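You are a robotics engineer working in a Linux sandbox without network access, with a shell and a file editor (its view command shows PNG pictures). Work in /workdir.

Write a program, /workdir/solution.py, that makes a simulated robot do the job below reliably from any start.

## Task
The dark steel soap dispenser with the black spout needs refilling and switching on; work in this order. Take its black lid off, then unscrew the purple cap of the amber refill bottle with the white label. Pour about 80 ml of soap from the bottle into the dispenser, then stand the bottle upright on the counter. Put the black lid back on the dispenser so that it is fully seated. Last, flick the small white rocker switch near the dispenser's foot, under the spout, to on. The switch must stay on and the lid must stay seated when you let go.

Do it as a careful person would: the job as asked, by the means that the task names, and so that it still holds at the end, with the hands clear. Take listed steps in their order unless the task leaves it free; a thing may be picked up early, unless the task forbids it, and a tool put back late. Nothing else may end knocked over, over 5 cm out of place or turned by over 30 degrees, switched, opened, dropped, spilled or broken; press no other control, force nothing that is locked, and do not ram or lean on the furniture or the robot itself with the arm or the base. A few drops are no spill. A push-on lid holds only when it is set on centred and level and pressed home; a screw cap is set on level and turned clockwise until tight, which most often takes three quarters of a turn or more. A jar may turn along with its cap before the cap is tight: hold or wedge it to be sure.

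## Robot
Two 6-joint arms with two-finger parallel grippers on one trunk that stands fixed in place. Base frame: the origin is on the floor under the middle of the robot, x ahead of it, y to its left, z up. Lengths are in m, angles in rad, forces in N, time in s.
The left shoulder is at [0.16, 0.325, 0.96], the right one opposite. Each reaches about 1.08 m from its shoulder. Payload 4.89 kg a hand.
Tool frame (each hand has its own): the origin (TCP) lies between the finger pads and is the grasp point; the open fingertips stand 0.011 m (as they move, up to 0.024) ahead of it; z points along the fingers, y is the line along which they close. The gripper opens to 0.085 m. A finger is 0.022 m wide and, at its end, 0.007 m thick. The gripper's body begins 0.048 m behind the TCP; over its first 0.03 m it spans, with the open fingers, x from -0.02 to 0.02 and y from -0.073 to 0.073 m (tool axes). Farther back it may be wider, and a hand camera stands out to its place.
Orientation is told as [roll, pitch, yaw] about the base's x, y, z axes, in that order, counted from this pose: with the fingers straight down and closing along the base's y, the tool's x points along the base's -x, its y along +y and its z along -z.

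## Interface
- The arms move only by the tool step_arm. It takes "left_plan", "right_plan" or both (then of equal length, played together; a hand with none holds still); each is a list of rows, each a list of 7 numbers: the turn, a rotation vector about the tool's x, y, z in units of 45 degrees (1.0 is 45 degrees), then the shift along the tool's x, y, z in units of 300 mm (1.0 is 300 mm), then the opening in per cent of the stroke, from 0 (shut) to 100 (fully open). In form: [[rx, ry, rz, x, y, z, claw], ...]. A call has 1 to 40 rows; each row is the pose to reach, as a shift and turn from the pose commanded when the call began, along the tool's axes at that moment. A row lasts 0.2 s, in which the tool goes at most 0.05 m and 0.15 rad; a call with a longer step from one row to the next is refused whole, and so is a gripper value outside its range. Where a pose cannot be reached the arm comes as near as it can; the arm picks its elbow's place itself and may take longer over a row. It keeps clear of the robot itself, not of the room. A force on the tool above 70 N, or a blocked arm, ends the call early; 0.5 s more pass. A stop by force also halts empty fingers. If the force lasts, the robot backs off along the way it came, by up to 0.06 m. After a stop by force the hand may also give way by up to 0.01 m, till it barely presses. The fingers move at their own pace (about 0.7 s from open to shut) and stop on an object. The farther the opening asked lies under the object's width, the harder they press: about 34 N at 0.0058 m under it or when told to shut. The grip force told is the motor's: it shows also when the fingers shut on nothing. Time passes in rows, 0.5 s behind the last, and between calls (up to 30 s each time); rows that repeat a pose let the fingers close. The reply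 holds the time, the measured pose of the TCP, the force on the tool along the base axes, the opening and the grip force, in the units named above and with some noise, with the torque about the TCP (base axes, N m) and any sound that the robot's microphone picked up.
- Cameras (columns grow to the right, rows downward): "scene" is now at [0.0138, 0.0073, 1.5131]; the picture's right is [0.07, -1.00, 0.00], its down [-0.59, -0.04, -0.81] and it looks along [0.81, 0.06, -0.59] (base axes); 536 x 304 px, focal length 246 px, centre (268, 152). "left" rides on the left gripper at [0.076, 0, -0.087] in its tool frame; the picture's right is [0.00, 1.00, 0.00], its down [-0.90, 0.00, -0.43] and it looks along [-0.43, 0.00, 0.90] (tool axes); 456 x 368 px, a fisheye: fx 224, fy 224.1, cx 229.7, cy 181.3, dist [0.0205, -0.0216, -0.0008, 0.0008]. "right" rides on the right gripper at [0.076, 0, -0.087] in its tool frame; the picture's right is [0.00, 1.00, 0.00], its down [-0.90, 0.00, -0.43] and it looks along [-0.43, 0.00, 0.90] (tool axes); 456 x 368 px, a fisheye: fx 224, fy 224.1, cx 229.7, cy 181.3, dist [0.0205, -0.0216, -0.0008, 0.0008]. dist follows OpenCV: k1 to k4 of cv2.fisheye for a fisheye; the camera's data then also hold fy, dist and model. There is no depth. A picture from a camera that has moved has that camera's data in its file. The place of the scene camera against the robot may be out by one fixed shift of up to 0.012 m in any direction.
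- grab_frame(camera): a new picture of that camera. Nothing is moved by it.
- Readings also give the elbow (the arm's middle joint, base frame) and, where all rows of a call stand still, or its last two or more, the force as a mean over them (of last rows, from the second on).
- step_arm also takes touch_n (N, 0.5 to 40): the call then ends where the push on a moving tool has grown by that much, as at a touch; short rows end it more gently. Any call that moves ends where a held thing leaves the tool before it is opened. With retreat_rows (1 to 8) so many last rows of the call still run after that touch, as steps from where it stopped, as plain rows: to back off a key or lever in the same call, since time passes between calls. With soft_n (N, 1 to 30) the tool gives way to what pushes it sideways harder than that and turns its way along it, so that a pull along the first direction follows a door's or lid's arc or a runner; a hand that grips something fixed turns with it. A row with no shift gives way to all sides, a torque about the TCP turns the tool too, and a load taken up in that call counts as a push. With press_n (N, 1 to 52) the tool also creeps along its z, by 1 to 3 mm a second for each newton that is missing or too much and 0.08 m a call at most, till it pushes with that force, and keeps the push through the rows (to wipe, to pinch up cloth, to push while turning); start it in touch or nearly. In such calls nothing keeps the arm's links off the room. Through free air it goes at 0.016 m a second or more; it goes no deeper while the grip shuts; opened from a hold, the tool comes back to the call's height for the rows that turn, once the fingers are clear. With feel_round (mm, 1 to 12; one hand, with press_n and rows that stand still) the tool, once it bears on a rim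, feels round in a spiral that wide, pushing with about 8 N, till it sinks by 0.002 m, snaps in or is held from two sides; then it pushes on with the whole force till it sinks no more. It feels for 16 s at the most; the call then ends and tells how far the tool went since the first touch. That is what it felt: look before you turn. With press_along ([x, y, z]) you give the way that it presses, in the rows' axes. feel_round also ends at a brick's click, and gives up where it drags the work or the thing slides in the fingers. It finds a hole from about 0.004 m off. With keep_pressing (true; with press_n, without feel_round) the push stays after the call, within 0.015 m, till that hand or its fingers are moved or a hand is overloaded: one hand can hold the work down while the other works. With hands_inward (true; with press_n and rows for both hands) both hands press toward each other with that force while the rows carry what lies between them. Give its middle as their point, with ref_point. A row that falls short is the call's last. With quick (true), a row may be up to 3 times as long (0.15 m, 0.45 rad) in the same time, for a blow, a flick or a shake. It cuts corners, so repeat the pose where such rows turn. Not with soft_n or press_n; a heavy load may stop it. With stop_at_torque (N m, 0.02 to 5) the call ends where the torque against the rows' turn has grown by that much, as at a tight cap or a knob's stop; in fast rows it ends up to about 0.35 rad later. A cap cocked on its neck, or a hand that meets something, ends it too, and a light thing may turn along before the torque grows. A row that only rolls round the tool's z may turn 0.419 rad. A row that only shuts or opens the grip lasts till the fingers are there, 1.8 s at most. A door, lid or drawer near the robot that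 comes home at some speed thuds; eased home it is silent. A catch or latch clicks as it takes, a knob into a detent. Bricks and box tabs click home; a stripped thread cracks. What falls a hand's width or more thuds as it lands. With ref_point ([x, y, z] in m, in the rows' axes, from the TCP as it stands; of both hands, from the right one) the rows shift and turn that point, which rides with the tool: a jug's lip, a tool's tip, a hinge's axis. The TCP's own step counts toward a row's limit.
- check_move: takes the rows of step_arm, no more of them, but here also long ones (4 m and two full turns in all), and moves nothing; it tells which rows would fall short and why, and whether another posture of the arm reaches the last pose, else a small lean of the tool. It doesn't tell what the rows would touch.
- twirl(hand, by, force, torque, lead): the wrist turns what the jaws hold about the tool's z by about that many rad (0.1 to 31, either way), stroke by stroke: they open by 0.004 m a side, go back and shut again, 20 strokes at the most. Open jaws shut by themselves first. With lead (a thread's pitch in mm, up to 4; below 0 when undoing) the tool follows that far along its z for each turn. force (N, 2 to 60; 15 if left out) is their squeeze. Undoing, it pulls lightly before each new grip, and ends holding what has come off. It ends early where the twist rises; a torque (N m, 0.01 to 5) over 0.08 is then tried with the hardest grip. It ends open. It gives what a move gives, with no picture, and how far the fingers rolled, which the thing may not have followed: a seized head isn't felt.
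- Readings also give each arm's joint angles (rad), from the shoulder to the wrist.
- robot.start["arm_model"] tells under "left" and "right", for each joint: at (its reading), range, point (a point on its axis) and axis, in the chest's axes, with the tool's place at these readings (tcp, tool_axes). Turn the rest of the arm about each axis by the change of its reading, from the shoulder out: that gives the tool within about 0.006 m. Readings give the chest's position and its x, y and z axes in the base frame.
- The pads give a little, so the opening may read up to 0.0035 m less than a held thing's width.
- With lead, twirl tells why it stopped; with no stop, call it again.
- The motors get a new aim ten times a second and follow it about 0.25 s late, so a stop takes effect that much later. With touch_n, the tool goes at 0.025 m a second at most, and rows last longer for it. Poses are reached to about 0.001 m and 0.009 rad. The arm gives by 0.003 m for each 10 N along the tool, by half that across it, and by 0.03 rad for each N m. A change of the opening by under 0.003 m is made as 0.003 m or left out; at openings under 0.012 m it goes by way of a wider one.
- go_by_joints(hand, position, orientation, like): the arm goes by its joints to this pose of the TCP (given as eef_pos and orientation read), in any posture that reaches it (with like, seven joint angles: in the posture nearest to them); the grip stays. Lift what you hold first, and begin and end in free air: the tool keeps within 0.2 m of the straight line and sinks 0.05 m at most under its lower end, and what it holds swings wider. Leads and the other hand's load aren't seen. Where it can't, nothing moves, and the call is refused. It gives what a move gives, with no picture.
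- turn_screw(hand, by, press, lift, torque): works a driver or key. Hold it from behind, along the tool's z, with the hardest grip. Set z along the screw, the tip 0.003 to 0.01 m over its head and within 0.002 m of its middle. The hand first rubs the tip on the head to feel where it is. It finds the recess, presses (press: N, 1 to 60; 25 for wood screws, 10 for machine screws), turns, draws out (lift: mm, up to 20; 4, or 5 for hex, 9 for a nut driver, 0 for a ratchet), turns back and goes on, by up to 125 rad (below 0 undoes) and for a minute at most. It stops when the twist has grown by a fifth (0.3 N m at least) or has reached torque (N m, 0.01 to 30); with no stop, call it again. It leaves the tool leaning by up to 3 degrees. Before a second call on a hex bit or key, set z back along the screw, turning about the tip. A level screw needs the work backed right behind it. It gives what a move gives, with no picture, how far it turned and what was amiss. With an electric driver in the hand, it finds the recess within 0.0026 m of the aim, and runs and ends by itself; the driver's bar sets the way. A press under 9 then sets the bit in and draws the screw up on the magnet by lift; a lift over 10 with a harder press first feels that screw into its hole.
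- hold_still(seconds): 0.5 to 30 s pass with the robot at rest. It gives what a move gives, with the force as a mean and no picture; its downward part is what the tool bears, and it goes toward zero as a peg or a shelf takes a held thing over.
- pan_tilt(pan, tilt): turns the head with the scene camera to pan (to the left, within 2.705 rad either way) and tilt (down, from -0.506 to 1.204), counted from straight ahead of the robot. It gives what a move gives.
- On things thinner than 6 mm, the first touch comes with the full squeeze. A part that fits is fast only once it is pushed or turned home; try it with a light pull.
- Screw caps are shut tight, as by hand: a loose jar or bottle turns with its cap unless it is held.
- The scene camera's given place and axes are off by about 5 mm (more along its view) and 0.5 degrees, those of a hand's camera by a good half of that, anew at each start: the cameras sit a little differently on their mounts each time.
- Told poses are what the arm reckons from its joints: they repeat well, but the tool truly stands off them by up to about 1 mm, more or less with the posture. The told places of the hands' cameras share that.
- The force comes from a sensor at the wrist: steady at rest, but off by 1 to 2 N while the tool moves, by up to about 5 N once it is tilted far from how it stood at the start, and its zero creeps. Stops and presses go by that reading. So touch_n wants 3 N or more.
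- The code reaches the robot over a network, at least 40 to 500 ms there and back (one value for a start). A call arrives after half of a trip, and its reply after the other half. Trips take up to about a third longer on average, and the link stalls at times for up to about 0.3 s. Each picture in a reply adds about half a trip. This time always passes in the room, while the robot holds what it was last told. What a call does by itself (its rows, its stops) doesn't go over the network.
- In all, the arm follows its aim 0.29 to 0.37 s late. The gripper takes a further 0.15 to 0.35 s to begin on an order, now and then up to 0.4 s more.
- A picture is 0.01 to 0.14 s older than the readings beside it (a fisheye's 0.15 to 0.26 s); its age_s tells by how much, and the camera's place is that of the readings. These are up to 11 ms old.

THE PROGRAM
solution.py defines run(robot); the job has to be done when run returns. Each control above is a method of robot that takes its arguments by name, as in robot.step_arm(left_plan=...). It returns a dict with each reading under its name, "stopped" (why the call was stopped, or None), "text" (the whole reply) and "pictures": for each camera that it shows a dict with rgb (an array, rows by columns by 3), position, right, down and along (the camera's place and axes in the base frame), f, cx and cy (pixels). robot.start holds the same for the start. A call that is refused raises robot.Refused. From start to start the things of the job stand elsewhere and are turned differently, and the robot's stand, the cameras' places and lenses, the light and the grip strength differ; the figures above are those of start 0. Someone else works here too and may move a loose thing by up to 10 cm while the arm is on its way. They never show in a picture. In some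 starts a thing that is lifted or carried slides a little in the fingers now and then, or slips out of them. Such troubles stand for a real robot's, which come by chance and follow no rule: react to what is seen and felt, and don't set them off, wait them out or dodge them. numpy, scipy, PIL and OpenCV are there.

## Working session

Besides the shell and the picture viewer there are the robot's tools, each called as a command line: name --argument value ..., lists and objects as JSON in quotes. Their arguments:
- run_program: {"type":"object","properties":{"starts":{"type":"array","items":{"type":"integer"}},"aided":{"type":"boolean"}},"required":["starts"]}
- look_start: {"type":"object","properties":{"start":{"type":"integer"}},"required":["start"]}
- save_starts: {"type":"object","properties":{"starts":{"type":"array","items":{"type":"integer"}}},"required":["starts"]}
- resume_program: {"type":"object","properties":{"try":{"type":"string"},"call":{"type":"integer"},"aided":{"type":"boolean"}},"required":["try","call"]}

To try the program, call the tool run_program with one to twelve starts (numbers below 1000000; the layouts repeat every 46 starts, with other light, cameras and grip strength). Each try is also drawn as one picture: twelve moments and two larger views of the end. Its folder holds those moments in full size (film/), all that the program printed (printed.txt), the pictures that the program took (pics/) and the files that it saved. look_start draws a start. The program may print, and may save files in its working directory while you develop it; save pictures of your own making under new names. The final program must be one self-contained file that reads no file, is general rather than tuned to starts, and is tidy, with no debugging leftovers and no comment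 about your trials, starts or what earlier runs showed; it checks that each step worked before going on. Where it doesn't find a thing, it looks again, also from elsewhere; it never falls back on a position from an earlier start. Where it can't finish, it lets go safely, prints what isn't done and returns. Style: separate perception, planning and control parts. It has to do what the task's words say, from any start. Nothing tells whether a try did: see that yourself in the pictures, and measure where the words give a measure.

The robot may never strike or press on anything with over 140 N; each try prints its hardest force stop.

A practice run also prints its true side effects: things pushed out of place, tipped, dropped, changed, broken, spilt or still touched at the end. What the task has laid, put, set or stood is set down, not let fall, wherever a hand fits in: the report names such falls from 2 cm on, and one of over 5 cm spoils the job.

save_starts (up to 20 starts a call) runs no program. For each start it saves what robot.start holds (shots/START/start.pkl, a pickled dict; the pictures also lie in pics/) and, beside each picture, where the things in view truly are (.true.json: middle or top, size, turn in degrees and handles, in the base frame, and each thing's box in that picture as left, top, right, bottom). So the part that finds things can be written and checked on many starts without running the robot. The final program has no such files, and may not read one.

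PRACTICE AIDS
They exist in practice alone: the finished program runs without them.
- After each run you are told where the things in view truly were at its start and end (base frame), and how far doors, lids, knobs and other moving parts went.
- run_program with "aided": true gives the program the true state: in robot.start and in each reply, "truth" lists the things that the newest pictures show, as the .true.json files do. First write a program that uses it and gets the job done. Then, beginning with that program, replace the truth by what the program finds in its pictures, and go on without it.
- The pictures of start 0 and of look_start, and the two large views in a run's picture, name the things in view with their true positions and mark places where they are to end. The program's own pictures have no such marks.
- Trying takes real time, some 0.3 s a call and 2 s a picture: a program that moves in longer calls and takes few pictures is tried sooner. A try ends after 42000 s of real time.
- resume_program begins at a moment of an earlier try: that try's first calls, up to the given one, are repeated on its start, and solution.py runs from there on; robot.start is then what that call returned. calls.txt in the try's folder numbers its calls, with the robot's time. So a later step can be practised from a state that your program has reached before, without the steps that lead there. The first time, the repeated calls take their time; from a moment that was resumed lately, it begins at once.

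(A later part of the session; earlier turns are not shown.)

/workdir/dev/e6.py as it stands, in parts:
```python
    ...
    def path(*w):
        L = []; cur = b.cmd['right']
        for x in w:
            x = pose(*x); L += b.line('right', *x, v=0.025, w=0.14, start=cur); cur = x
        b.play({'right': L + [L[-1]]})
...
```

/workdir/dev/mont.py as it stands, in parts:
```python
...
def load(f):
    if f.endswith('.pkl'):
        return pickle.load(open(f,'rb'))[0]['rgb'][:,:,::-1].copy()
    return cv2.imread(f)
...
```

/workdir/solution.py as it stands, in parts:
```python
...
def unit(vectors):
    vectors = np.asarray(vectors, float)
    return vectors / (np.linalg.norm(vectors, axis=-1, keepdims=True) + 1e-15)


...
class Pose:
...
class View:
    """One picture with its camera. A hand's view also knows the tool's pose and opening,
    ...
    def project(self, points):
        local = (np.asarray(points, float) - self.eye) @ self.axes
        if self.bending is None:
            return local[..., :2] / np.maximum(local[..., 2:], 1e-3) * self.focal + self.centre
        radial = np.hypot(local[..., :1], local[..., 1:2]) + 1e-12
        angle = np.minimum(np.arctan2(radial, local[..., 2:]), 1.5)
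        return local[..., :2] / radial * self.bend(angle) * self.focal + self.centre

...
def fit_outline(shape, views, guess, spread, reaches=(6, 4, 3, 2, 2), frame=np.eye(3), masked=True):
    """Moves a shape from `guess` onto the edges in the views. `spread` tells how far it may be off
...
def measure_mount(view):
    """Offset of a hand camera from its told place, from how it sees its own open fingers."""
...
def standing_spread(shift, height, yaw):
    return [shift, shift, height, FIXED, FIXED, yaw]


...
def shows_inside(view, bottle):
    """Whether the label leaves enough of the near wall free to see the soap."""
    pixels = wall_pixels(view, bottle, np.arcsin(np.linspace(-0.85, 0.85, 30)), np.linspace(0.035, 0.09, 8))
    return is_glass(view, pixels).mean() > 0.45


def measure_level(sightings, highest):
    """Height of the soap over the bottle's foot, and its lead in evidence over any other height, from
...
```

```bash
cd /workdir; sed -n 1850,2260p solution.py
```

```text
    def steps(self):
        return [self.find_things, self.take_lid_off, self.unscrew_cap, self.pour_soap, self.seat_lid,
                self.switch_on, self.put_dispenser_back]

    # ---- finding and making room

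    def find_things(self):
        """find the dispenser and the bottle"""
        driver, scene, views = self.driver, self.scene, []
        driver.call("pan_tilt", pan=0.0, tilt=0.62)
        if driver.pose(RIGHT).axes[2, 2] < -0.9:
            driver.move(RIGHT, Pose(np.array([0.45, -0.45, 1.25]), FINGERS_DOWN), 0.04)
            driver.go_by_joints(RIGHT, PARKED[RIGHT], scene.arms[RIGHT].joints(PARKED[RIGHT]))
        for lookouts in LOOKOUTS:
            for hand in OTHER:
                for pose in (lookouts[hand], PARKED[hand]):
                    driver.move(hand, pose, 0.04)
                    if pose is lookouts[hand] or lookouts is LOOKOUTS[0]:
                        views.append(scene.view(hand, WORKSPACE))
            if scene.survey(views + [scene.view("scene", WORKSPACE)]):
                self.home = self.left_at = scene.places["dispenser"]
                self.bottle_home = scene.places["bottle"].at
                return
        raise Setback("they are not in sight")

    def recover(self):
        """Empties and parks the hands, and finds everything anew."""
        scene, hands, driver = self.scene, self.hands, self.driver
        if not scene.counter:
            return
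        last = {name: place.at for name, place in scene.places.items()}
        for hand in OTHER:
            if scene.carried(hand):
                last[scene.loads[hand].name] = driver.pose(hand).at
        self.clear_hands()
        last.update({name: place.at for name, place in scene.places.items()})
        for name in ("dispenser", "bottle"):
            require(hands.find(name, last.get(name, WORKSPACE)), f"the {name} does not stand anywhere in sight")
        self.left_at = self.left_at or scene.places["dispenser"]
        if self.lid_loose:
            scene.places.pop("lid", None)
            lies_about = hands.find("lid", last.get("lid", last["dispenser"]))
            scene.reshape("dispenser", OPEN_DISPENSER if lies_about else CLOSED_DISPENSER)
        if scene.shapes["bottle"] is OPEN_BOTTLE:
            scene.places.pop("cap", None)
            bottle = scene.places["bottle"]
            if not hands.find("cap", last.get("cap", bottle.at)) and is_capped(scene.view(RIGHT, bottle.at), bottle):
                scene.reshape("bottle", CAPPED_BOTTLE)

    def clear_hands(self):
        order = sorted(OTHER, key=lambda hand: bool(self.scene.loads[hand]) + (hand == RIGHT) / 2)
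        for hand in order:
            self.hands.free(hand)
            self.hands.try_travel(hand, PARKED[hand])
        for hand in order:
            self.hands.park(hand)
            self.driver.grip(hand, WIDE_OPEN)

    def dispenser_home(self):
        """Where the dispenser belongs; if someone else moves it, that place moves along."""
        here = self.scene.places.get("dispenser")
        if not (here and self.left_at):
            return self.home
        return Pose.standing(self.home.at + here.at - self.left_at.at, self.home.yaw + here.yaw - self.left_at.yaw)

    def reserved(self, **radii):
        """Balls over the place that the dispenser goes back to, and of the given radii round standing things."""
        places = self.scene.places
        surroundings = [(*places[name].at, radius) for name, radius in radii.items() if name in places]
        return np.vstack([placed(CARRIED["dispenser"], self.dispenser_home()), *surroundings])

    def carry_dispenser(self, place):
        self.home, self.left_at = self.dispenser_home(), None
        self.hands.set_down(LEFT, place)
        self.left_at = self.scene.places["dispenser"]

    def move_bottle(self, plan):
        self.hands.grasp(RIGHT, "bottle", plan_bottle_grasp)
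        place = at_a_pinch(plan, self.scene.world, self.scene.loads[RIGHT])
        self.hands.set_down(RIGHT, require(place, "there is no place for the bottle"))

    def stand_bottle_clear(self, wish, *volumes):
        clear_of = np.vstack([self.reserved(), *volumes])
        self.move_bottle(lambda world, load: plan_bottle_place(world, load, world.spots_for("bottle", wish, clear_of)))
        self.hands.release(RIGHT)

    def bring_within_reach(self, *needs):
        """Moves the dispenser if, and only as far as, the planners in `needs` cannot find a way otherwise."""
        world = self.scene.world.without_arms()
        if not all(need(world.having(bottle=None)) for need in needs):
            self.clear_hands()
            place = require(at_a_pinch(plan_dispenser_place, world, needs), "the dispenser is out of reach")
            self.hands.grasp(LEFT, "dispenser", lambda world: plan_body_grip(world, place))
            self.carry_dispenser(place)
            self.hands.release(LEFT)
            self.hands.park(LEFT)

    # ---- opening

    def take_lid_off(self):
        """take the lid off"""
        scene, hands = self.scene, self.hands
        if "lid" in scene.places:
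            return
        self.bring_within_reach(plan_steadying, plan_pour, plan_twist_place)
        if not plan_steadying(scene.world):
            hold = at_a_pinch(plan_steadying, scene.world.having(bottle=None))
            require(hold, "there is no room to hold the dispenser")
            swept = scene.world.with_arm(RIGHT, way_in(hold, STANDOFF[RIGHT]), WIDE_OPEN).bulk[RIGHT]
            self.stand_bottle_clear(scene.places["bottle"].at, swept)
        hands.grasp(RIGHT, "dispenser", plan_steadying)
        hands.approach(LEFT, "dispenser", plan_lid_pull)
        self.pull_lid()
        self.lay_lid_aside()
        hands.release(RIGHT)
        hands.park(LEFT)

    def pull_lid(self):
        """Pulls the lid straight up. The dispenser may slide up in the other hand meanwhile, so it is stood again."""
        scene, hands, driver = self.scene, self.hands, self.driver
        gripped_at, unloaded = driver.pose(LEFT).at, driver.force(LEFT)[2]
        hands.close(LEFT, "lid", scene.places["dispenser"] @ LID_SEAT)
        self.lid_loose = True
        driver.push(LEFT, UP * LID_PULL, 0.0015)
        if driver.force(LEFT)[2] < unloaded - 4:
            driver.push(LEFT, gripped_at - driver.pose(LEFT).at)
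            hands.release(LEFT)
            raise Setback("the lid does not come off")
        hands.lower(RIGHT, LID_PULL)
        scene.check_load(LEFT)
        scene.reshape("dispenser", OPEN_DISPENSER)

    def lay_lid_aside(self):
        """Lays the lid toward the left arm, clear of the places that the dispenser and the bottle will need."""
        scene = self.scene
        twist_place = plan_twist_place(scene.world.without_arms().having(bottle=None))
        keep = [self.reserved()] + ([[(*twist_place.at, 0.06)]] if twist_place else [])
        wish = scene.places["dispenser"].at + 0.16 * heading(deg(125))
        self.hands.lay_aside(LEFT, wish, np.vstack(keep), plan_lid_pick)
        scene.track("lid", LEFT)

    def unscrew_cap(self):
        """unscrew the cap"""
        scene, hands, driver = self.scene, self.hands, self.driver
        if self.first_level is None:
            self.first_level = self.gauge_full_bottle()
        if scene.shapes["bottle"] is OPEN_BOTTLE:
            return
        self.bring_within_reach(plan_twist_place)
        hands.grasp(RIGHT, "bottle", plan_bottle_grasp)
        if not plan_twist(scene.world):
            self.move_bottle(plan_twist_place)
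        hands.approach(LEFT, "bottle", plan_twist, CAP_STANDOFF)
        replies = (driver.call("twirl", hand=LEFT, by=-7, force=30, torque=2, lead=-3) for _ in range(3))
        require(any("still held" in reply["text"] for reply in replies), "the cap does not come off its thread")
        scene.reshape("bottle", OPEN_BOTTLE)
        hands.close(LEFT, "cap", Pose(driver.pose(LEFT).at - UP * (CAP_GRIP_HEIGHT - CAP_BOTTOM)))
        driver.move(LEFT, driver.pose(LEFT).raised(0.022), 0.004, touch_n=8)
        scene.check_load(LEFT)
        hands.lay_aside(LEFT, scene.places["bottle"].at + 0.12 * heading(deg(90)), self.reserved(lid=0.08))

    # ---- pouring

    def gauge_soap(self, highest):
        """The level in the standing bottle and how clearly it shows, from one side after another."""
        scene, sightings, level, lead = self.scene, [], 0.0, 0.0
        for hand in (RIGHT, LEFT):
            self.hands.park(OTHER[hand])
            looks = plan_looks(scene.world, hand, scene.places["bottle"].at + UP * 0.05, 0.26, deg(58))
            for _ in self.hands.visit(hand, looks):
                place = scene.track("bottle", hand)
                if shows_inside(scene.seen_in["bottle"][-1], place):
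                    sightings.append((scene.seen_in["bottle"][-1], place))
                    level, lead = measure_level(sightings, highest)
                if len(sightings) >= (2 if lead >= CLEAR_LEVEL else 3):
                    self.hands.park(LEFT)
                    return level, lead
        self.hands.park(LEFT)
        return level, lead

    def gauge_full_bottle(self):
        """Turns the label out of the way if need be."""
        hands = self.hands
        for _ in range(3):
            level, lead = self.gauge_soap(0.11)
            if lead >= CLEAR_LEVEL / 2:
                return level
            hands.grasp(RIGHT, "bottle", lambda world: plan_bottle_grasp(world, SWINGS_DOWN))
            self.move_bottle(plan_bottle_turn)
            hands.release(RIGHT)
        raise Setback("the soap's level does not show")

    def pour_soap(self):
        """pour the soap and stand the bottle on the counter"""
        keep = (self.first_level - BOTTLE_FLOOR) * ML_PER_METRE - WANTED_ML
        tilt = tilt_leaving(keep)
        for _ in range(4):
            if self.tilt_reached:
                level, lead = self.gauge_soap(self.first_level + 0.002)
                left = (level - BOTTLE_FLOOR) * ML_PER_METRE
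                if lead < CLEAR_LEVEL / 2 or left < max(keep, 0) + SHORT_ML or self.tilt_reached >= STEEPEST:
                    self.hands.park(RIGHT)
                    return
                tilt = min(self.tilt_reached + tilt_leaving(keep) - tilt_leaving(left), STEEPEST)
            self.tip_bottle(tilt)
            self.stand_bottle()
        raise Setback("too little soap comes out")

    def tip_bottle(self, tilt):
        """Rolls the bottle over the dispenser to the angle at which all but the wanted amount stays in."""
        scene, hands, driver = self.scene, self.hands, self.driver
        self.bring_within_reach(plan_pour)
        hands.grasp(RIGHT, "bottle", plan_bottle_grasp)
        dispenser = scene.places["dispenser"]
        plan = at_a_pinch(plan_watched_pour, scene.world, scene.loads[RIGHT], driver.pose(RIGHT), self.pours_failed)
        pour, looks = require(plan, "there is no room to pour")
        self.pours_failed += 1
        require(next(hands.visit(LEFT, looks), None), "there is no view of the dispenser")
        self.confirm_dispenser(dispenser)
        hands.travel(RIGHT, pour.pose(scene.places["dispenser"], hands.lift(RIGHT).seat, 0.0))
        tilts = [0.0, deg(60), deg(85), tilt]
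        try:
            for start, end in zip(tilts, tilts[1:]):
                self.roll_bottle(pour, start, end, scene.check_load(RIGHT).seat, self.confirm_dispenser(dispenser))
            self.tilt_reached, self.pours_failed = tilt, self.pours_failed - 1
            driver.wait(12)
        finally:
            self.right_bottle(pour)

    def confirm_dispenser(self, planned_for):
        place = self.scene.track("dispenser", LEFT)
        require(planned_for.gap_to(place)[0] < 0.02, "the dispenser has been moved")
        return place

    def roll_bottle(self, pour, start, end, seat, dispenser):
        tilts = np.linspace(start, end, int(abs(end - start) / deg(4)) + 2)
        self.driver.follow(RIGHT, [pour.pose(dispenser, seat, tilt) for tilt in tilts])

    def right_bottle(self, pour):
        """Rolls the bottle back the way it came, pausing for the last drops."""
        if self.scene.holds(RIGHT, "bottle"):
            seat = self.scene.loads[RIGHT].seat
            tilt = (self.driver.pose(RIGHT) @ seat).lean
            dispenser = Pose(self.driver.pose(RIGHT).at - pour.pose(Pose(np.zeros(3)), seat, tilt).at)
            self.roll_bottle(pour, tilt, min(tilt, deg(75)), seat, dispenser)
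            self.driver.wait(1.5)
            self.roll_bottle(pour, min(tilt, deg(75)), 0.0, seat, dispenser)

    def stand_bottle(self):
        """Stands the bottle about where it was, but clear of the hand's way to the switch."""
        scene = self.scene
        switching = plan_switching(scene.world.having(bottle=None))
        keep = [self.reserved(dispenser=0.13, lid=0.13)]
        if switching:
            _, place, poke = switching
            keep.append(scene.world.with_arm(RIGHT, poke.sweep(place), 0.0).bulk[RIGHT] + [0, 0, 0, AMPLE])
        self.stand_bottle_clear(self.bottle_home, *keep)

    # ---- closing and switching on

    def seat_lid(self):
        """put the lid back on"""
        scene, hands = self.scene, self.hands
        if not self.lid_loose:
            return
        self.take_lid_off()
        self.bring_within_reach(plan_lid_fetch, plan_lid_pull)
        if not at_a_pinch(plan_lid_pick, scene.world):
            scene.put("lid", scene.places["lid"].turned(UP * np.pi))  # the oval fits either way round
        if not at_a_pinch(plan_lid_pick, scene.world):
            hands.grasp(LEFT, "lid", plan_lid_fetch)
            self.lay_lid_aside()
        hands.grasp(LEFT, "lid", plan_lid_pick)
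        if is_upturned(scene.seen_in["lid"], scene.places["lid"]):
            self.turn_lid_over()
            raise Setback("the lid lay upside down")
        hands.lift(LEFT)
        scene.put("dispenser", scene.places["dispenser"])
        for aside, height in ((0.05, 0.045), (0.035, 0.035), (0.0, 0.03)):
            over = scene.places["dispenser"] @ LID_SEAT @ scene.check_load(LEFT).seat.inverse()
            lookout = over.shifted(UP * height - aside * unit(over.axes[:, 0] * [1, 1, 0]))
            if hands.try_travel(LEFT, lookout) or not aside:
                scene.track("dispenser", LEFT)
        offsets = [np.zeros(3), *ring([0.003], 0.0, count=6)]
        require(any(self.press_lid(offset) for offset in offsets), "the lid does not snap on")
        self.lid_loose = False
        scene.reshape("dispenser", CLOSED_DISPENSER)
        hands.release(LEFT)

    def turn_lid_over(self):
        """Takes the held lid anew at a slant, stands it on its edge past the upright, and lets it tip over."""
        scene, hands, driver = self.scene, self.hands, self.driver
        hands.lay_aside(LEFT, scene.places["lid"].at, self.reserved(), plan_overturning_grip)
        hands.grasp(LEFT, "lid", plan_overturning_grip)
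        load = hands.lift(LEFT)
        driver.move(LEFT, driver.pose(LEFT).raised(LID_RADII[0]), 0.01)
        place = at_a_pinch(plan_overturning, scene.world, load, driver.pose(LEFT))
        hands.set_down(LEFT, require(place, "there is no room to turn the lid over"))
        hands.release(LEFT)

    def press_lid(self, offset):
        """Sets the lid on the rim and presses ever harder; tells whether it snapped in or holds against a pull."""
        scene, hands, driver = self.scene, self.hands, self.driver
        goal = scene.places["dispenser"] @ LID_SEAT.shifted(offset) @ scene.check_load(LEFT).seat.inverse()
        require(driver.pose(LEFT).gap_to(goal)[0] < 0.05, "the dispenser has been moved")
        driver.move(LEFT, goal.raised(0.015), 0.008)
        driver.move(LEFT, goal.raised(0.01), 0.008)
        unloaded = driver.force(LEFT)[2]
        require(driver.push(LEFT, -UP * 0.022, 0.0012, touch_n=4), "the lid did not meet the rim")
        driver.sounds.clear()
        for newtons in (18, 30, 48):
            hands.bear_down(LEFT, newtons)
            if "snap" in driver.sounds:
                hands.bear_down(LEFT, 3)
                return True
        hands.bear_down(LEFT, unloaded + 2)
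        if driver.push(LEFT, UP * 0.008, 0.001, touch_n=5) and driver.force(LEFT)[2] < unloaded - 1.5:
            hands.bear_down(LEFT, 30)
            hands.bear_down(LEFT, 3)
            return True
        return False

    def switch_on(self):
        """flick the switch on"""
        scene, hands, driver = self.scene, self.hands, self.driver
        if self.switched:
            return
        hands.grasp(LEFT, "dispenser", lambda world: (plan_switching(world) or [None])[0])
        plan = at_a_pinch(plan_switching, scene.world, [driver.pose(LEFT)])
        _, place, poke = require(plan, "the switch is out of reach")
        if max(place.gap_to(scene.places["dispenser"])) > 0.001:
            self.carry_dispenser(place)
        driver.grip(RIGHT, 0.0)
        hands.bear_down(LEFT, 12)
        for back in (POKE_STANDOFF, 0.03):
            hands.travel(RIGHT, poke.ready(scene.places["dispenser"]).backed(back))
            scene.track("dispenser", RIGHT, close=True)
        driver.move(RIGHT, poke.ready(scene.places["dispenser"]).backed(0.03))
        for hold, push, higher in ((12, 10, 0.0), (28, 20, 0.0), (28, 20, 0.003), (45, 36, 0.001)):
            hands.bear_down(LEFT, hold)
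            if self.poke_switch(poke, push, higher):
                break
        driver.move(RIGHT, poke.ready(scene.places["dispenser"]).backed(POKE_STANDOFF))
        hands.bear_down(LEFT, 3)
        require(self.switched, "the switch did not click")
        scene.sensor_live = True
        hands.park(RIGHT)

    def poke_switch(self, poke, newtons, higher):
        driver, dispenser = self.driver, self.scene.places["dispenser"].raised(higher)
        driver.sounds.clear()
        driver.push(RIGHT, poke.ready(dispenser).at - driver.pose(RIGHT).at, 0.005, touch_n=6)
        pressed = poke.pose(dispenser, 0.009 + 0.0003 * newtons)
        driver.push(RIGHT, pressed.at - driver.pose(RIGHT).at, 0.001, touch_n=newtons)
        self.switched = "click" in driver.sounds
        driver.move(RIGHT, poke.pose(dispenser, -0.018), 0.008)
        return self.switched

    def put_dispenser_back(self):
        """leave the dispenser where it stood, with the hands clear"""
        scene, hands = self.scene, self.hands
        home = self.dispenser_home()
        distance, angle = scene.places["dispenser"].gap_to(home)
        if distance > 0.015 or angle > deg(8):
            world = scene.world.having(beam=None)
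            if scene.loads[LEFT] and moving_room(world, self.driver.pose(LEFT), home, setting_room) < MARGIN:
                hands.release(LEFT)
            if not scene.loads[LEFT]:
                home = require(at_a_pinch(plan_way_home, world, home), "its place is out of reach")
                hands.grasp(LEFT, "dispenser", lambda world: plan_body_grip(world.having(beam=None), home))
            self.carry_dispenser(home)
        if scene.loads[LEFT]:
            hands.release(LEFT)
        scene.track("dispenser", LEFT)
        hands.park(LEFT)

    def give_up(self):
        """Sets down what is still held, straight down if need be, and takes the hands away."""
        for hand in OTHER if self.scene.counter else ():
            with contextlib.suppress(*TROUBLES):
                self.hands.free(hand)
            with contextlib.suppress(*TROUBLES):
                if self.scene.loads[hand]:
                    any(self.driver.push(hand, -UP * 0.06, touch_n=4) for _ in range(6))
                    self.hands.release(hand)
                self.hands.park(hand)


def run(robot):
    job = Job(robot)
    pending, setbacks, upset = job.steps(), 0, False
    while pending:
        try:
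            if upset:
                job.recover()
            upset = False
            pending[0]()
            pending.pop(0)
        except TROUBLES as trouble:
            setbacks, upset = setbacks + 1, True
            if setbacks > SETBACKS_ALLOWED:
                job.give_up()
                print(f"Stopped: {trouble}. Not done: {'; '.join(step.__doc__ for step in pending)}.")
                return
```

```bash
cd /workdir/runs/045_start89; ls pics | head -8; cat pics/$(ls pics | grep json | sed -n 8p); echo; grep -n -E "twirl|hold_still" calls.txt; head -20 calls.txt; ls /workdir/dev | head -100
```

```text
000_left.json
000_left.png
000_right.json
000_right.png
000_scene.json
000_scene.png
006_left.json
006_left.png
{"position": [0.0145, -0.0001, 1.5142], "right": [-0.0007, -1.0, 0.0], "down": [-0.5797, 0.0004, -0.8148], "along": [0.8148, -0.0006, -0.5797], "f": 225.7, "cx": 268.0, "cy": 152.0, "age_s": 0.041}
119:119 296.0 s twirl
144:144 360.0 s hold_still
146:146 366.5 s hold_still
1 1.3 s pan_tilt
2 3.6 s step_arm
3 7.2 s go_by_joints
4 10.1 s step_arm
5 10.5 s grab_frame
6 14.2 s step_arm
7 14.6 s grab_frame
8 17.5 s step_arm
9 17.9 s grab_frame
10 20.8 s step_arm
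11 21.2 s grab_frame
12 22.1 s grab_frame
13 31.5 s step_arm
14 33.0 s step_arm
15 34.6 s step_arm
16 36.3 s step_arm
17 42.7 s step_arm
18 43.1 s grab_frame
19 46.0 s step_arm
20 46.5 s grab_frame
X.py
base.py
build.sh
c1.py
calib.pkl
calib.py
d1.txt
d2.txt
dd.sh
dry.py
dry_v1.py
dv.py
e1.py
e2.py
e3.py
e4.py
e5.py
e6.py
e7.py
e8.py
e9.py
ed.py
ev.py
g1.py
g2.py
heldflat.pkl
inject.py
kin.py
layouts.pkl
lg.sh
lib.py
lib_v1.py
lv.py
mk.py
mkstates.py
mont.py
p_cam.py
parts
parts_before_tidy
parts_v1
resume.py
shift.pkl
solution_v1_9of10.py
states.pkl
states_old.pkl
tagged.pkl
tidy.txt
wrap.py
x.py
x1.py
x2.py
x3.py
x4.py
x5.py
x6.py
x7.py
y1.py
y2.py
y3.py
y4.py
y5.py
y6.py
y7.py
y8.py
y9.py
```

```bash
cd /workdir/dev; cat > amount.py <<'EOF'
import sys, json, glob, os
sys.path.insert(0, '/workdir')
import numpy as np, cv2
from PIL import Image
import solution as S
T = {'044_start87':((.931,-.155),(.91,-.135)),'044_start90':((.7,-.078),(.88,.002)),'044_start82':((.809,-.343),(.808,-.343)),
'044_start100':((.801,-.17),(.82,-.172)),'044_start111':((.772,-.054),(.771,-.455)),'045_start89':((.827,-.343),(.907,-.281)),
'045_start123':((.774,-.301),(.773,-.303)),'045_start134':((.718,-.166),(.717,-.168)),'045_start147':((.722,-.293),(.723,-.294)),
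'045_start158':((.736,-.174),(.735,-.474)),'045_start175':((.765,-.033),(.883,.146))}
CAM = np.column_stack([[0,1,0],[-np.cos(S.CAMERA_TILT),0,-np.sin(S.CAMERA_TILT)],[-np.sin(S.CAMERA_TILT),0,np.cos(S.CAMERA_TILT)]])
rows=[]
for run,(a,b) in T.items():
    d='/workdir/runs/'+run
    calls=[l.split() for l in open(d+'/calls.txt')]
    holds=[int(c[0]) for c in calls if c[-1]=='hold_still']
    res={}
    tiles=[]
    for phase,xy,shape in (('before',a,S.CAPPED_BOTTLE),('after',b,S.OPEN_BOTTLE)):
        sight=[]
        for f in sorted(glob.glob(d+'/pics/*_right.json')+glob.glob(d+'/pics/*_left.json')):
            n=int(os.path.basename(f)[:3])
            if (phase=='before')!=(n<holds[0]) or (phase=='after' and n<holds[-1]): continue
            p=json.load(open(f)); eye=np.array(p['position']); tgt=np.array([*xy,0.925])
            if abs(np.linalg.norm(eye-tgt)-0.26)>0.02 or S.unit(tgt-eye)@np.array(p['along'])<0.995: continue
            p['rgb']=np.array(Image.open(f[:-4]+'png').convert('RGB'))
            ax=np.column_stack([p['right'],p['down'],p['along']])@CAM.T
            tool=S.Pose(eye-ax@S.CAMERA_AT,ax)
            v=S.View(p,tool,0.085); v=S.View(p,tool,0.085,S.measure_mount(v))
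            m=S.fit_outline(shape,[v],S.Pose(np.array([*xy,0.875])),S.standing_spread(.006,.003,S.FIXED),S.WIDE_FIT)
            if m.score>0.36 and S.shows_inside(v,m.pose): sight.append((v,m.pose))
        if sight:
            lev,lead=S.measure_level(sight,0.11)
            res[phase]=(lev,lead,len(sight))
            v,pose=sight[0]; c=v.project(pose.at+[0,0,0.06]).astype(int)
            im=cv2.resize(v.rgb[max(c[1]-70,0):c[1]+60,c[0]-45:c[0]+45],(180,260),interpolation=cv2.INTER_CUBIC)
            aside=S.unit(np.cross(pose.at-v.eye,S.UP))
            for s in (-1,1):
                q=(v.project(pose.at+[0,0,lev]+s*aside*0.038)-[c[0]-45,max(c[1]-70,0)])*2
                cv2.circle(im,tuple(q.astype(int).tolist()),2,(255,0,0),-1)
            cv2.putText(im,run[9:]+' '+phase,(2,14),0,0.5,(255,255,0),1)
            tiles.append(im)
        else: tiles.append(np.zeros((260,180,3),np.uint8))
    rows.append(np.hstack(tiles))
    ml=(res['before'][0]-res['after'][0])*S.ML_PER_METRE if len(res)==2 else None
    print(run,'pours',len(holds)//2,{k:(round(v[0]*1000,1),round(v[1],1),v[2]) for k,v in res.items()},'ml',ml and round(ml,1))
rows.append(np.zeros_like(rows[0]))
Image.fromarray(np.vstack([np.hstack(rows[i:i+4]) for i in (0,4,8)])).save('/workdir/dev/amounts.png')
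EOF
python amount.py
```

```text
044_start87 pours 1 {'before': (32.7, 11.7, 2), 'after': (63.3, 2.5, 2)} ml -93.2
044_start90 pours 1 {'after': (59.7, 0.8, 3)} ml None
044_start82 pours 1 {'after': (46.4, 1.0, 2)} ml None
044_start100 pours 1 {'after': (47.1, 5.0, 3)} ml None
044_start111 pours 1 {'before': (29.6, 1.5, 1), 'after': (59.8, 2.9, 2)} ml -91.9
045_start89 pours 1 {'before': (32.6, 11.7, 2), 'after': (47.1, 1.0, 3)} ml -44.2
045_start123 pours 1 {'after': (14.4, 0.2, 3)} ml None
045_start134 pours 1 {'before': (32.5, 11.1, 2), 'after': (47.2, 1.8, 3)} ml -45.0
045_start147 pours 1 {'before': (32.6, 10.2, 3), 'after': (46.6, 0.5, 3)} ml -42.6
045_start158 pours 1 {'after': (13.0, 0.1, 2)} ml None
045_start175 pours 1 {'before': (32.1, 8.9, 2)} ml None
```

View /workdir/dev/amounts.png

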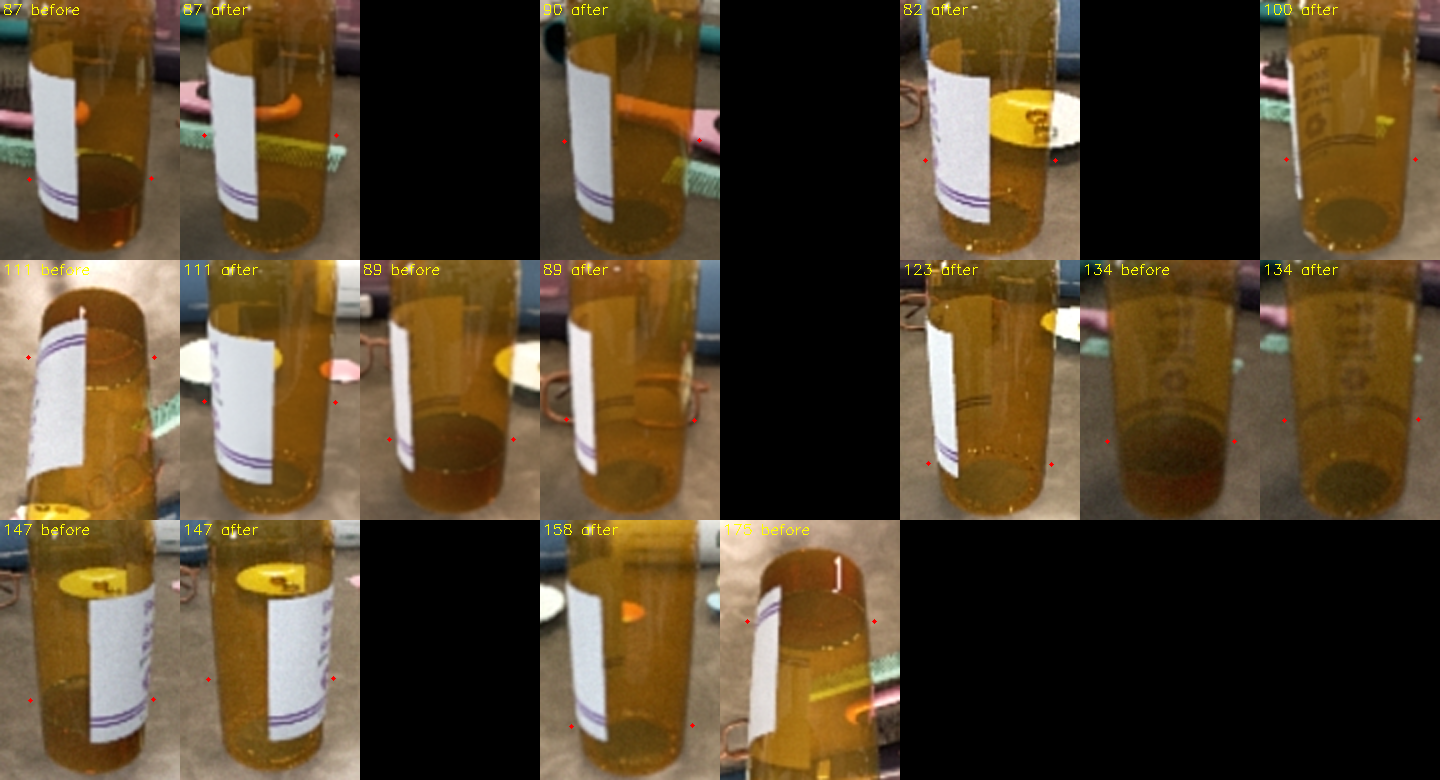

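```bash
cd /workdir/runs; grep -h -i -E "level|gauge" 036_*/log.txt 040_*/log.txt | cut -c1-200 | head -80
```

```text
[73 137] gauge 32.0 7.1 v27
[144 299] gauge 13.4 1.3 v55
[45 80] gauge 34.3 12.6 v17
[107 208] gauge 9.3 5.7 v42
[69 129] gauge 32.5 8.1 v24
[131 276] gauge 14.1 0.4 v49
[49 79] gauge 33.2 7.3 v19
[119 228] gauge 14.5 0.2 v47
[57 113] gauge 0.0 0.0 v22
[76 143] gauge 32.2 9.3 v29
[144 305] gauge 13.2 0.2 v56
[61 134] gauge 33.7 5.2 v24
[140 329] gauge 19.5 0.1 v56
[69 128] gauge 32.3 11.0 v24
[132 275] gauge 13.8 1.4 v49
[67 133] gauge 32.5 14.1 v23
[129 280] gauge 1.0 0.0 v48
[48 109] gauge 32.0 13.5 v18
[118 282] gauge 28.8 1.4 v46
[70 142] gauge 32.1 9.3 v24
[132 290] gauge 1.0 0.0 v49
[96 173] gauge 0.0 0.0 v34
[117 205] gauge 33.6 10.3 v42
[185 356] gauge 28.7 0.6 v69
```

```bash
cd /workdir/dev; python - <<'EOF'
s=open('amount.py').read()
s=s.replace("tgt=np.array([*xy,0.925])\n            if abs(np.linalg.norm(eye-tgt)-0.26)>0.02 or S.unit(tgt-eye)@np.array(p['along'])<0.995: continue",
"tgt=eye+0.26*np.array(p['along']); xy=tgt[:2]\n            if abs(tgt[2]-0.925)>0.012 or abs(p['along'][2]+np.cos(np.radians(58)))>0.02: continue")
s=s.replace("lev,lead=S.measure_level(sight,0.11)","sight=sight[-3:]; lev,lead=S.measure_level(sight,0.11 if phase=='before' else 0.036)")
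s=s.replace("v,pose=sight[0];","v,pose=sight[-1];").replace("v.rgb[max(c[1]-70,0):c[1]+60","v.rgb[max(c[1]-65,0):c[1]+65").replace("max(c[1]-70,0)])","max(c[1]-65,0)])")
s=s.replace("ml=(res['before'][0]-res['after'][0])*S.ML_PER_METRE if len(res)==2 else None","ml=(res['before'][0]-S.BOTTLE_FLOOR)*S.ML_PER_METRE if 'before' in res else None")
open('amount.py','w').write(s)
EOF
python amount.py
```

```text
044_start87 pours 1 {'before': (32.8, 11.7, 2), 'after': (31.7, 0.2, 2)} ml 81.6
044_start90 pours 1 {'before': (33.2, 9.7, 2), 'after': (15.1, 1.8, 3)} ml 82.9
044_start82 pours 1 {'before': (33.0, 7.1, 2), 'after': (12.3, 0.2, 2)} ml 82.4
044_start100 pours 1 {'before': (32.6, 6.5, 3), 'after': (14.4, 1.2, 3)} ml 81.1
044_start111 pours 1 {'before': (32.7, 5.7, 3), 'after': (12.6, 0.8, 2)} ml 81.4
045_start89 pours 1 {'before': (32.5, 11.2, 3), 'after': (29.1, 1.0, 3)} ml 80.8
045_start123 pours 1 {'before': (33.1, 10.9, 2), 'after': (14.5, 1.3, 3)} ml 82.6
045_start134 pours 1 {'before': (32.5, 11.2, 2), 'after': (14.1, 0.2, 3)} ml 80.8
045_start147 pours 1 {'before': (32.6, 10.2, 3), 'after': (13.7, 0.2, 3)} ml 81.1
045_start158 pours 1 {'before': (33.2, 8.4, 2), 'after': (13.0, 0.8, 2)} ml 83.0
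045_start175 pours 1 {'before': (32.2, 8.8, 2)} ml 79.8
```

View /workdir/dev/amounts.png

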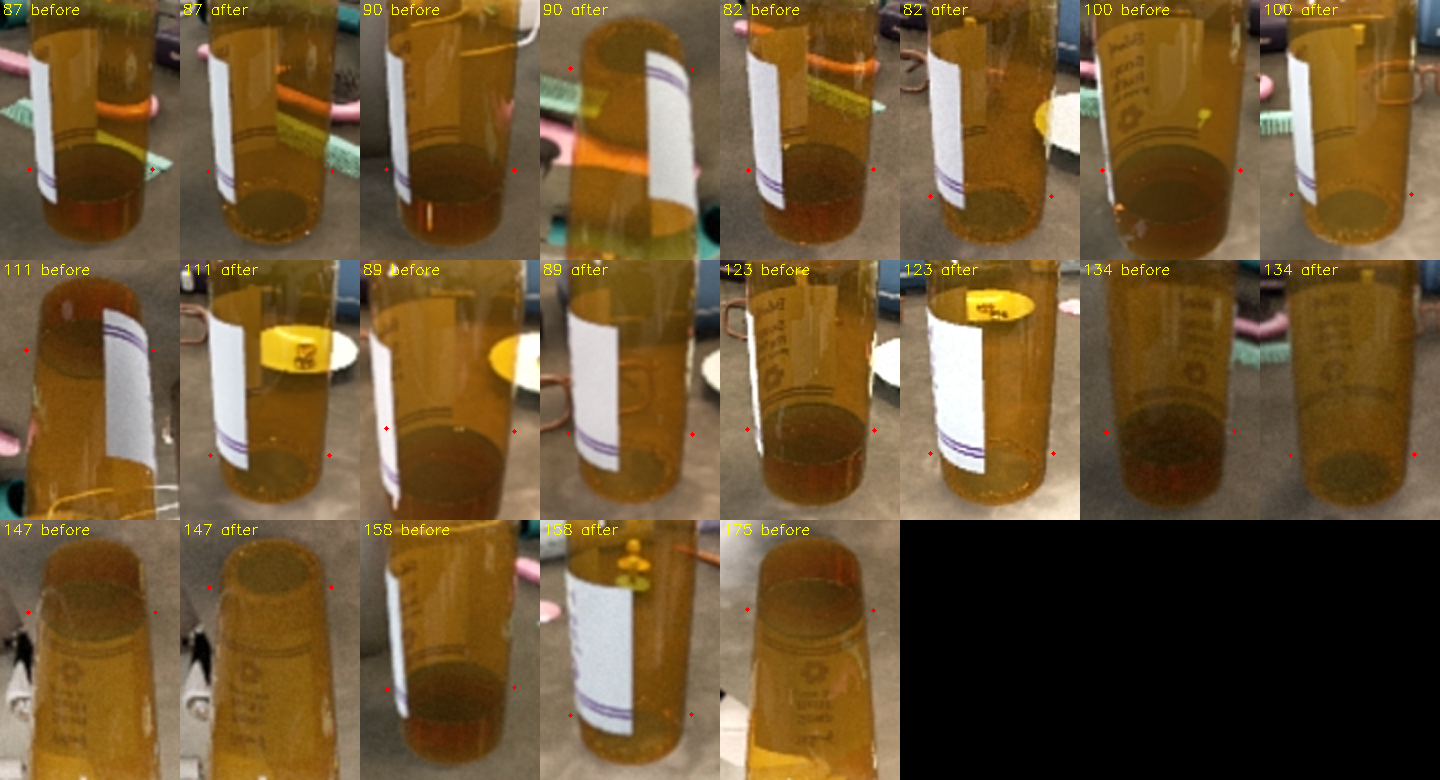

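```bash
cd /workdir/dev; python - <<'EOF'
import sys, json, glob, os
sys.path.insert(0,'/workdir')
import numpy as np, cv2
from PIL import Image
import solution as S
d='/workdir/runs/045_start175'
calls=[l.split() for l in open(d+'/calls.txt')]
holds=[int(c[0]) for c in calls if c[-1]=='hold_still']
tiles=[]
for f in sorted(glob.glob(d+'/pics/*.json')):
    n=int(os.path.basename(f)[:3])
    if n<holds[-1] or 'scene' in f: continue
    p=json.load(open(f)); p['rgb']=np.array(Image.open(f[:-4]+'png').convert('RGB'))
    tiles.append(cv2.putText(cv2.resize(p['rgb'],(342,276),interpolation=cv2.INTER_AREA),os.path.basename(f)[:-5],(2,14),0,0.5,(255,255,0),1))
print(len(tiles))
tiles=tiles[:16]+[np.zeros_like(tiles[0])]*(16-len(tiles[:16]))
Image.fromarray(np.vstack([np.hstack(tiles[i:i+4]) for i in range(0,16,4)])).save('m175.png')
EOF
```

```text
38
```

View /workdir/dev/m175.png

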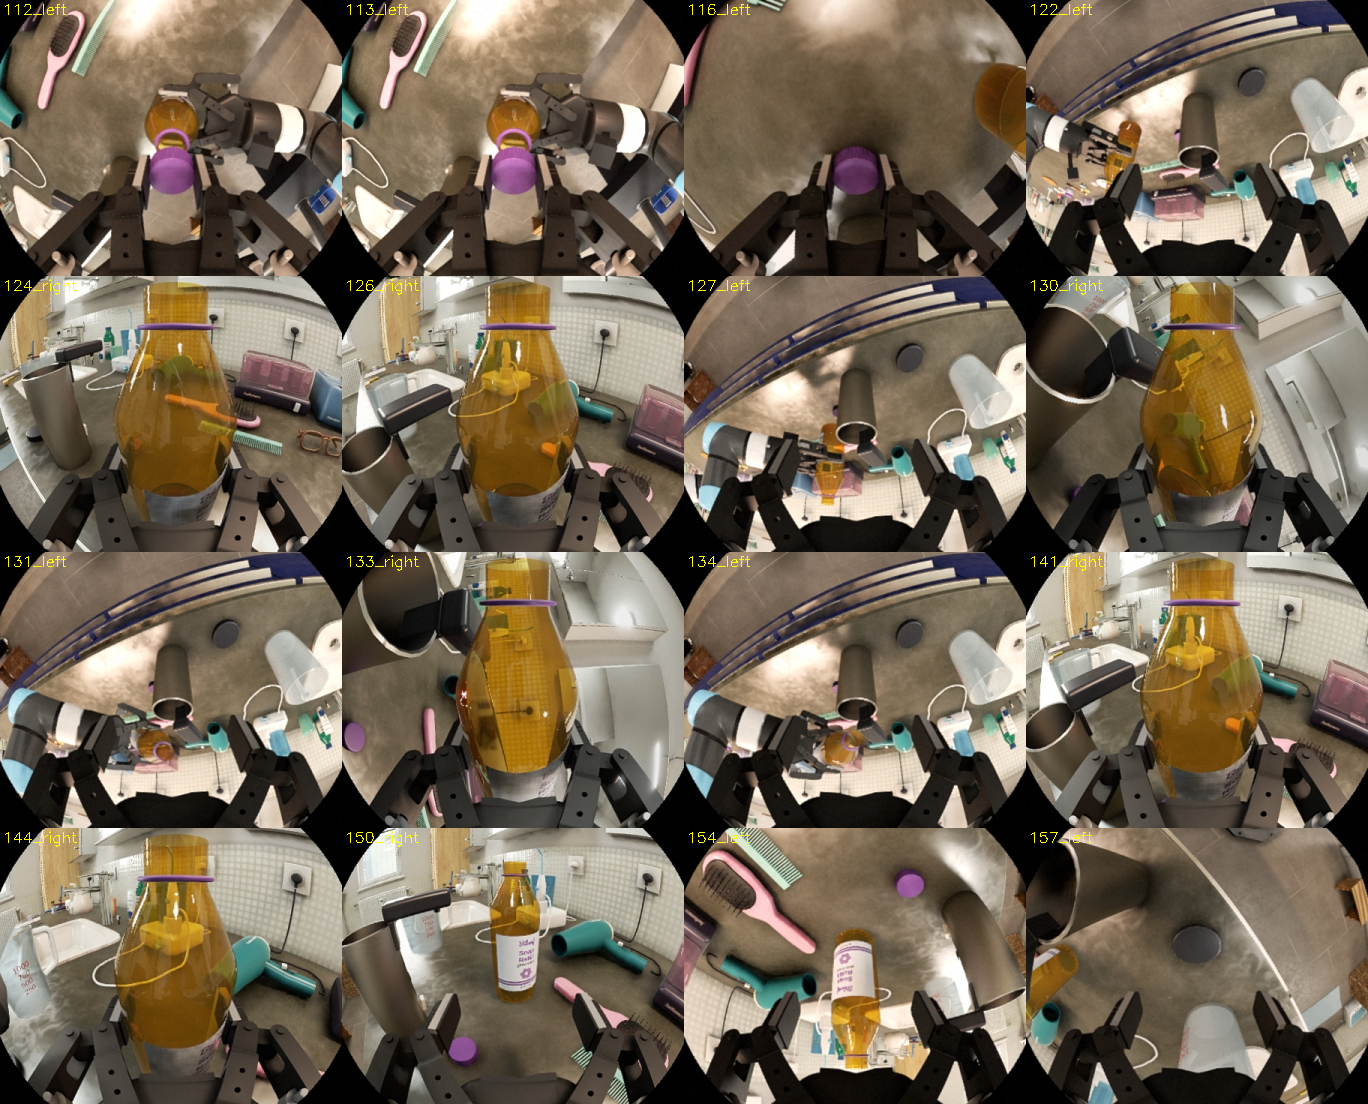

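```bash
cd /workdir/dev; python - <<'EOF'
import sys, json, glob, os
sys.path.insert(0,'/workdir')
import numpy as np, cv2
from PIL import Image
import solution as S
d='/workdir/runs/045_start175'
tiles=[]
for f in sorted(glob.glob(d+'/pics/*.json')):
    n=int(os.path.basename(f)[:3])
    if n<150 or 'scene' in f: continue
    p=json.load(open(f)); p['rgb']=np.array(Image.open(f[:-4]+'png').convert('RGB'))
    v=S.View(p); t=np.array([.883,.146,.90]); c=v.project(t)
    if not (40<c[0]<416 and 40<c[1]<328): continue
    r=int(224*0.06/np.linalg.norm(t-v.eye))
    im=cv2.resize(cv2.getRectSubPix(p['rgb'],(2*r,2*r),(float(c[0]),float(c[1]))),(240,240),interpolation=cv2.INTER_CUBIC)
    tiles.append(cv2.putText(im,os.path.basename(f)[:-5],(2,14),0,0.5,(255,255,0),1))
print(len(tiles))
tiles=tiles[:15]+[np.zeros_like(tiles[0])]*(15-len(tiles[:15]))
Image.fromarray(np.vstack([np.hstack(tiles[i:i+5]) for i in range(0,15,5)])).save('m175.png')
EOF
```

```text
20
```

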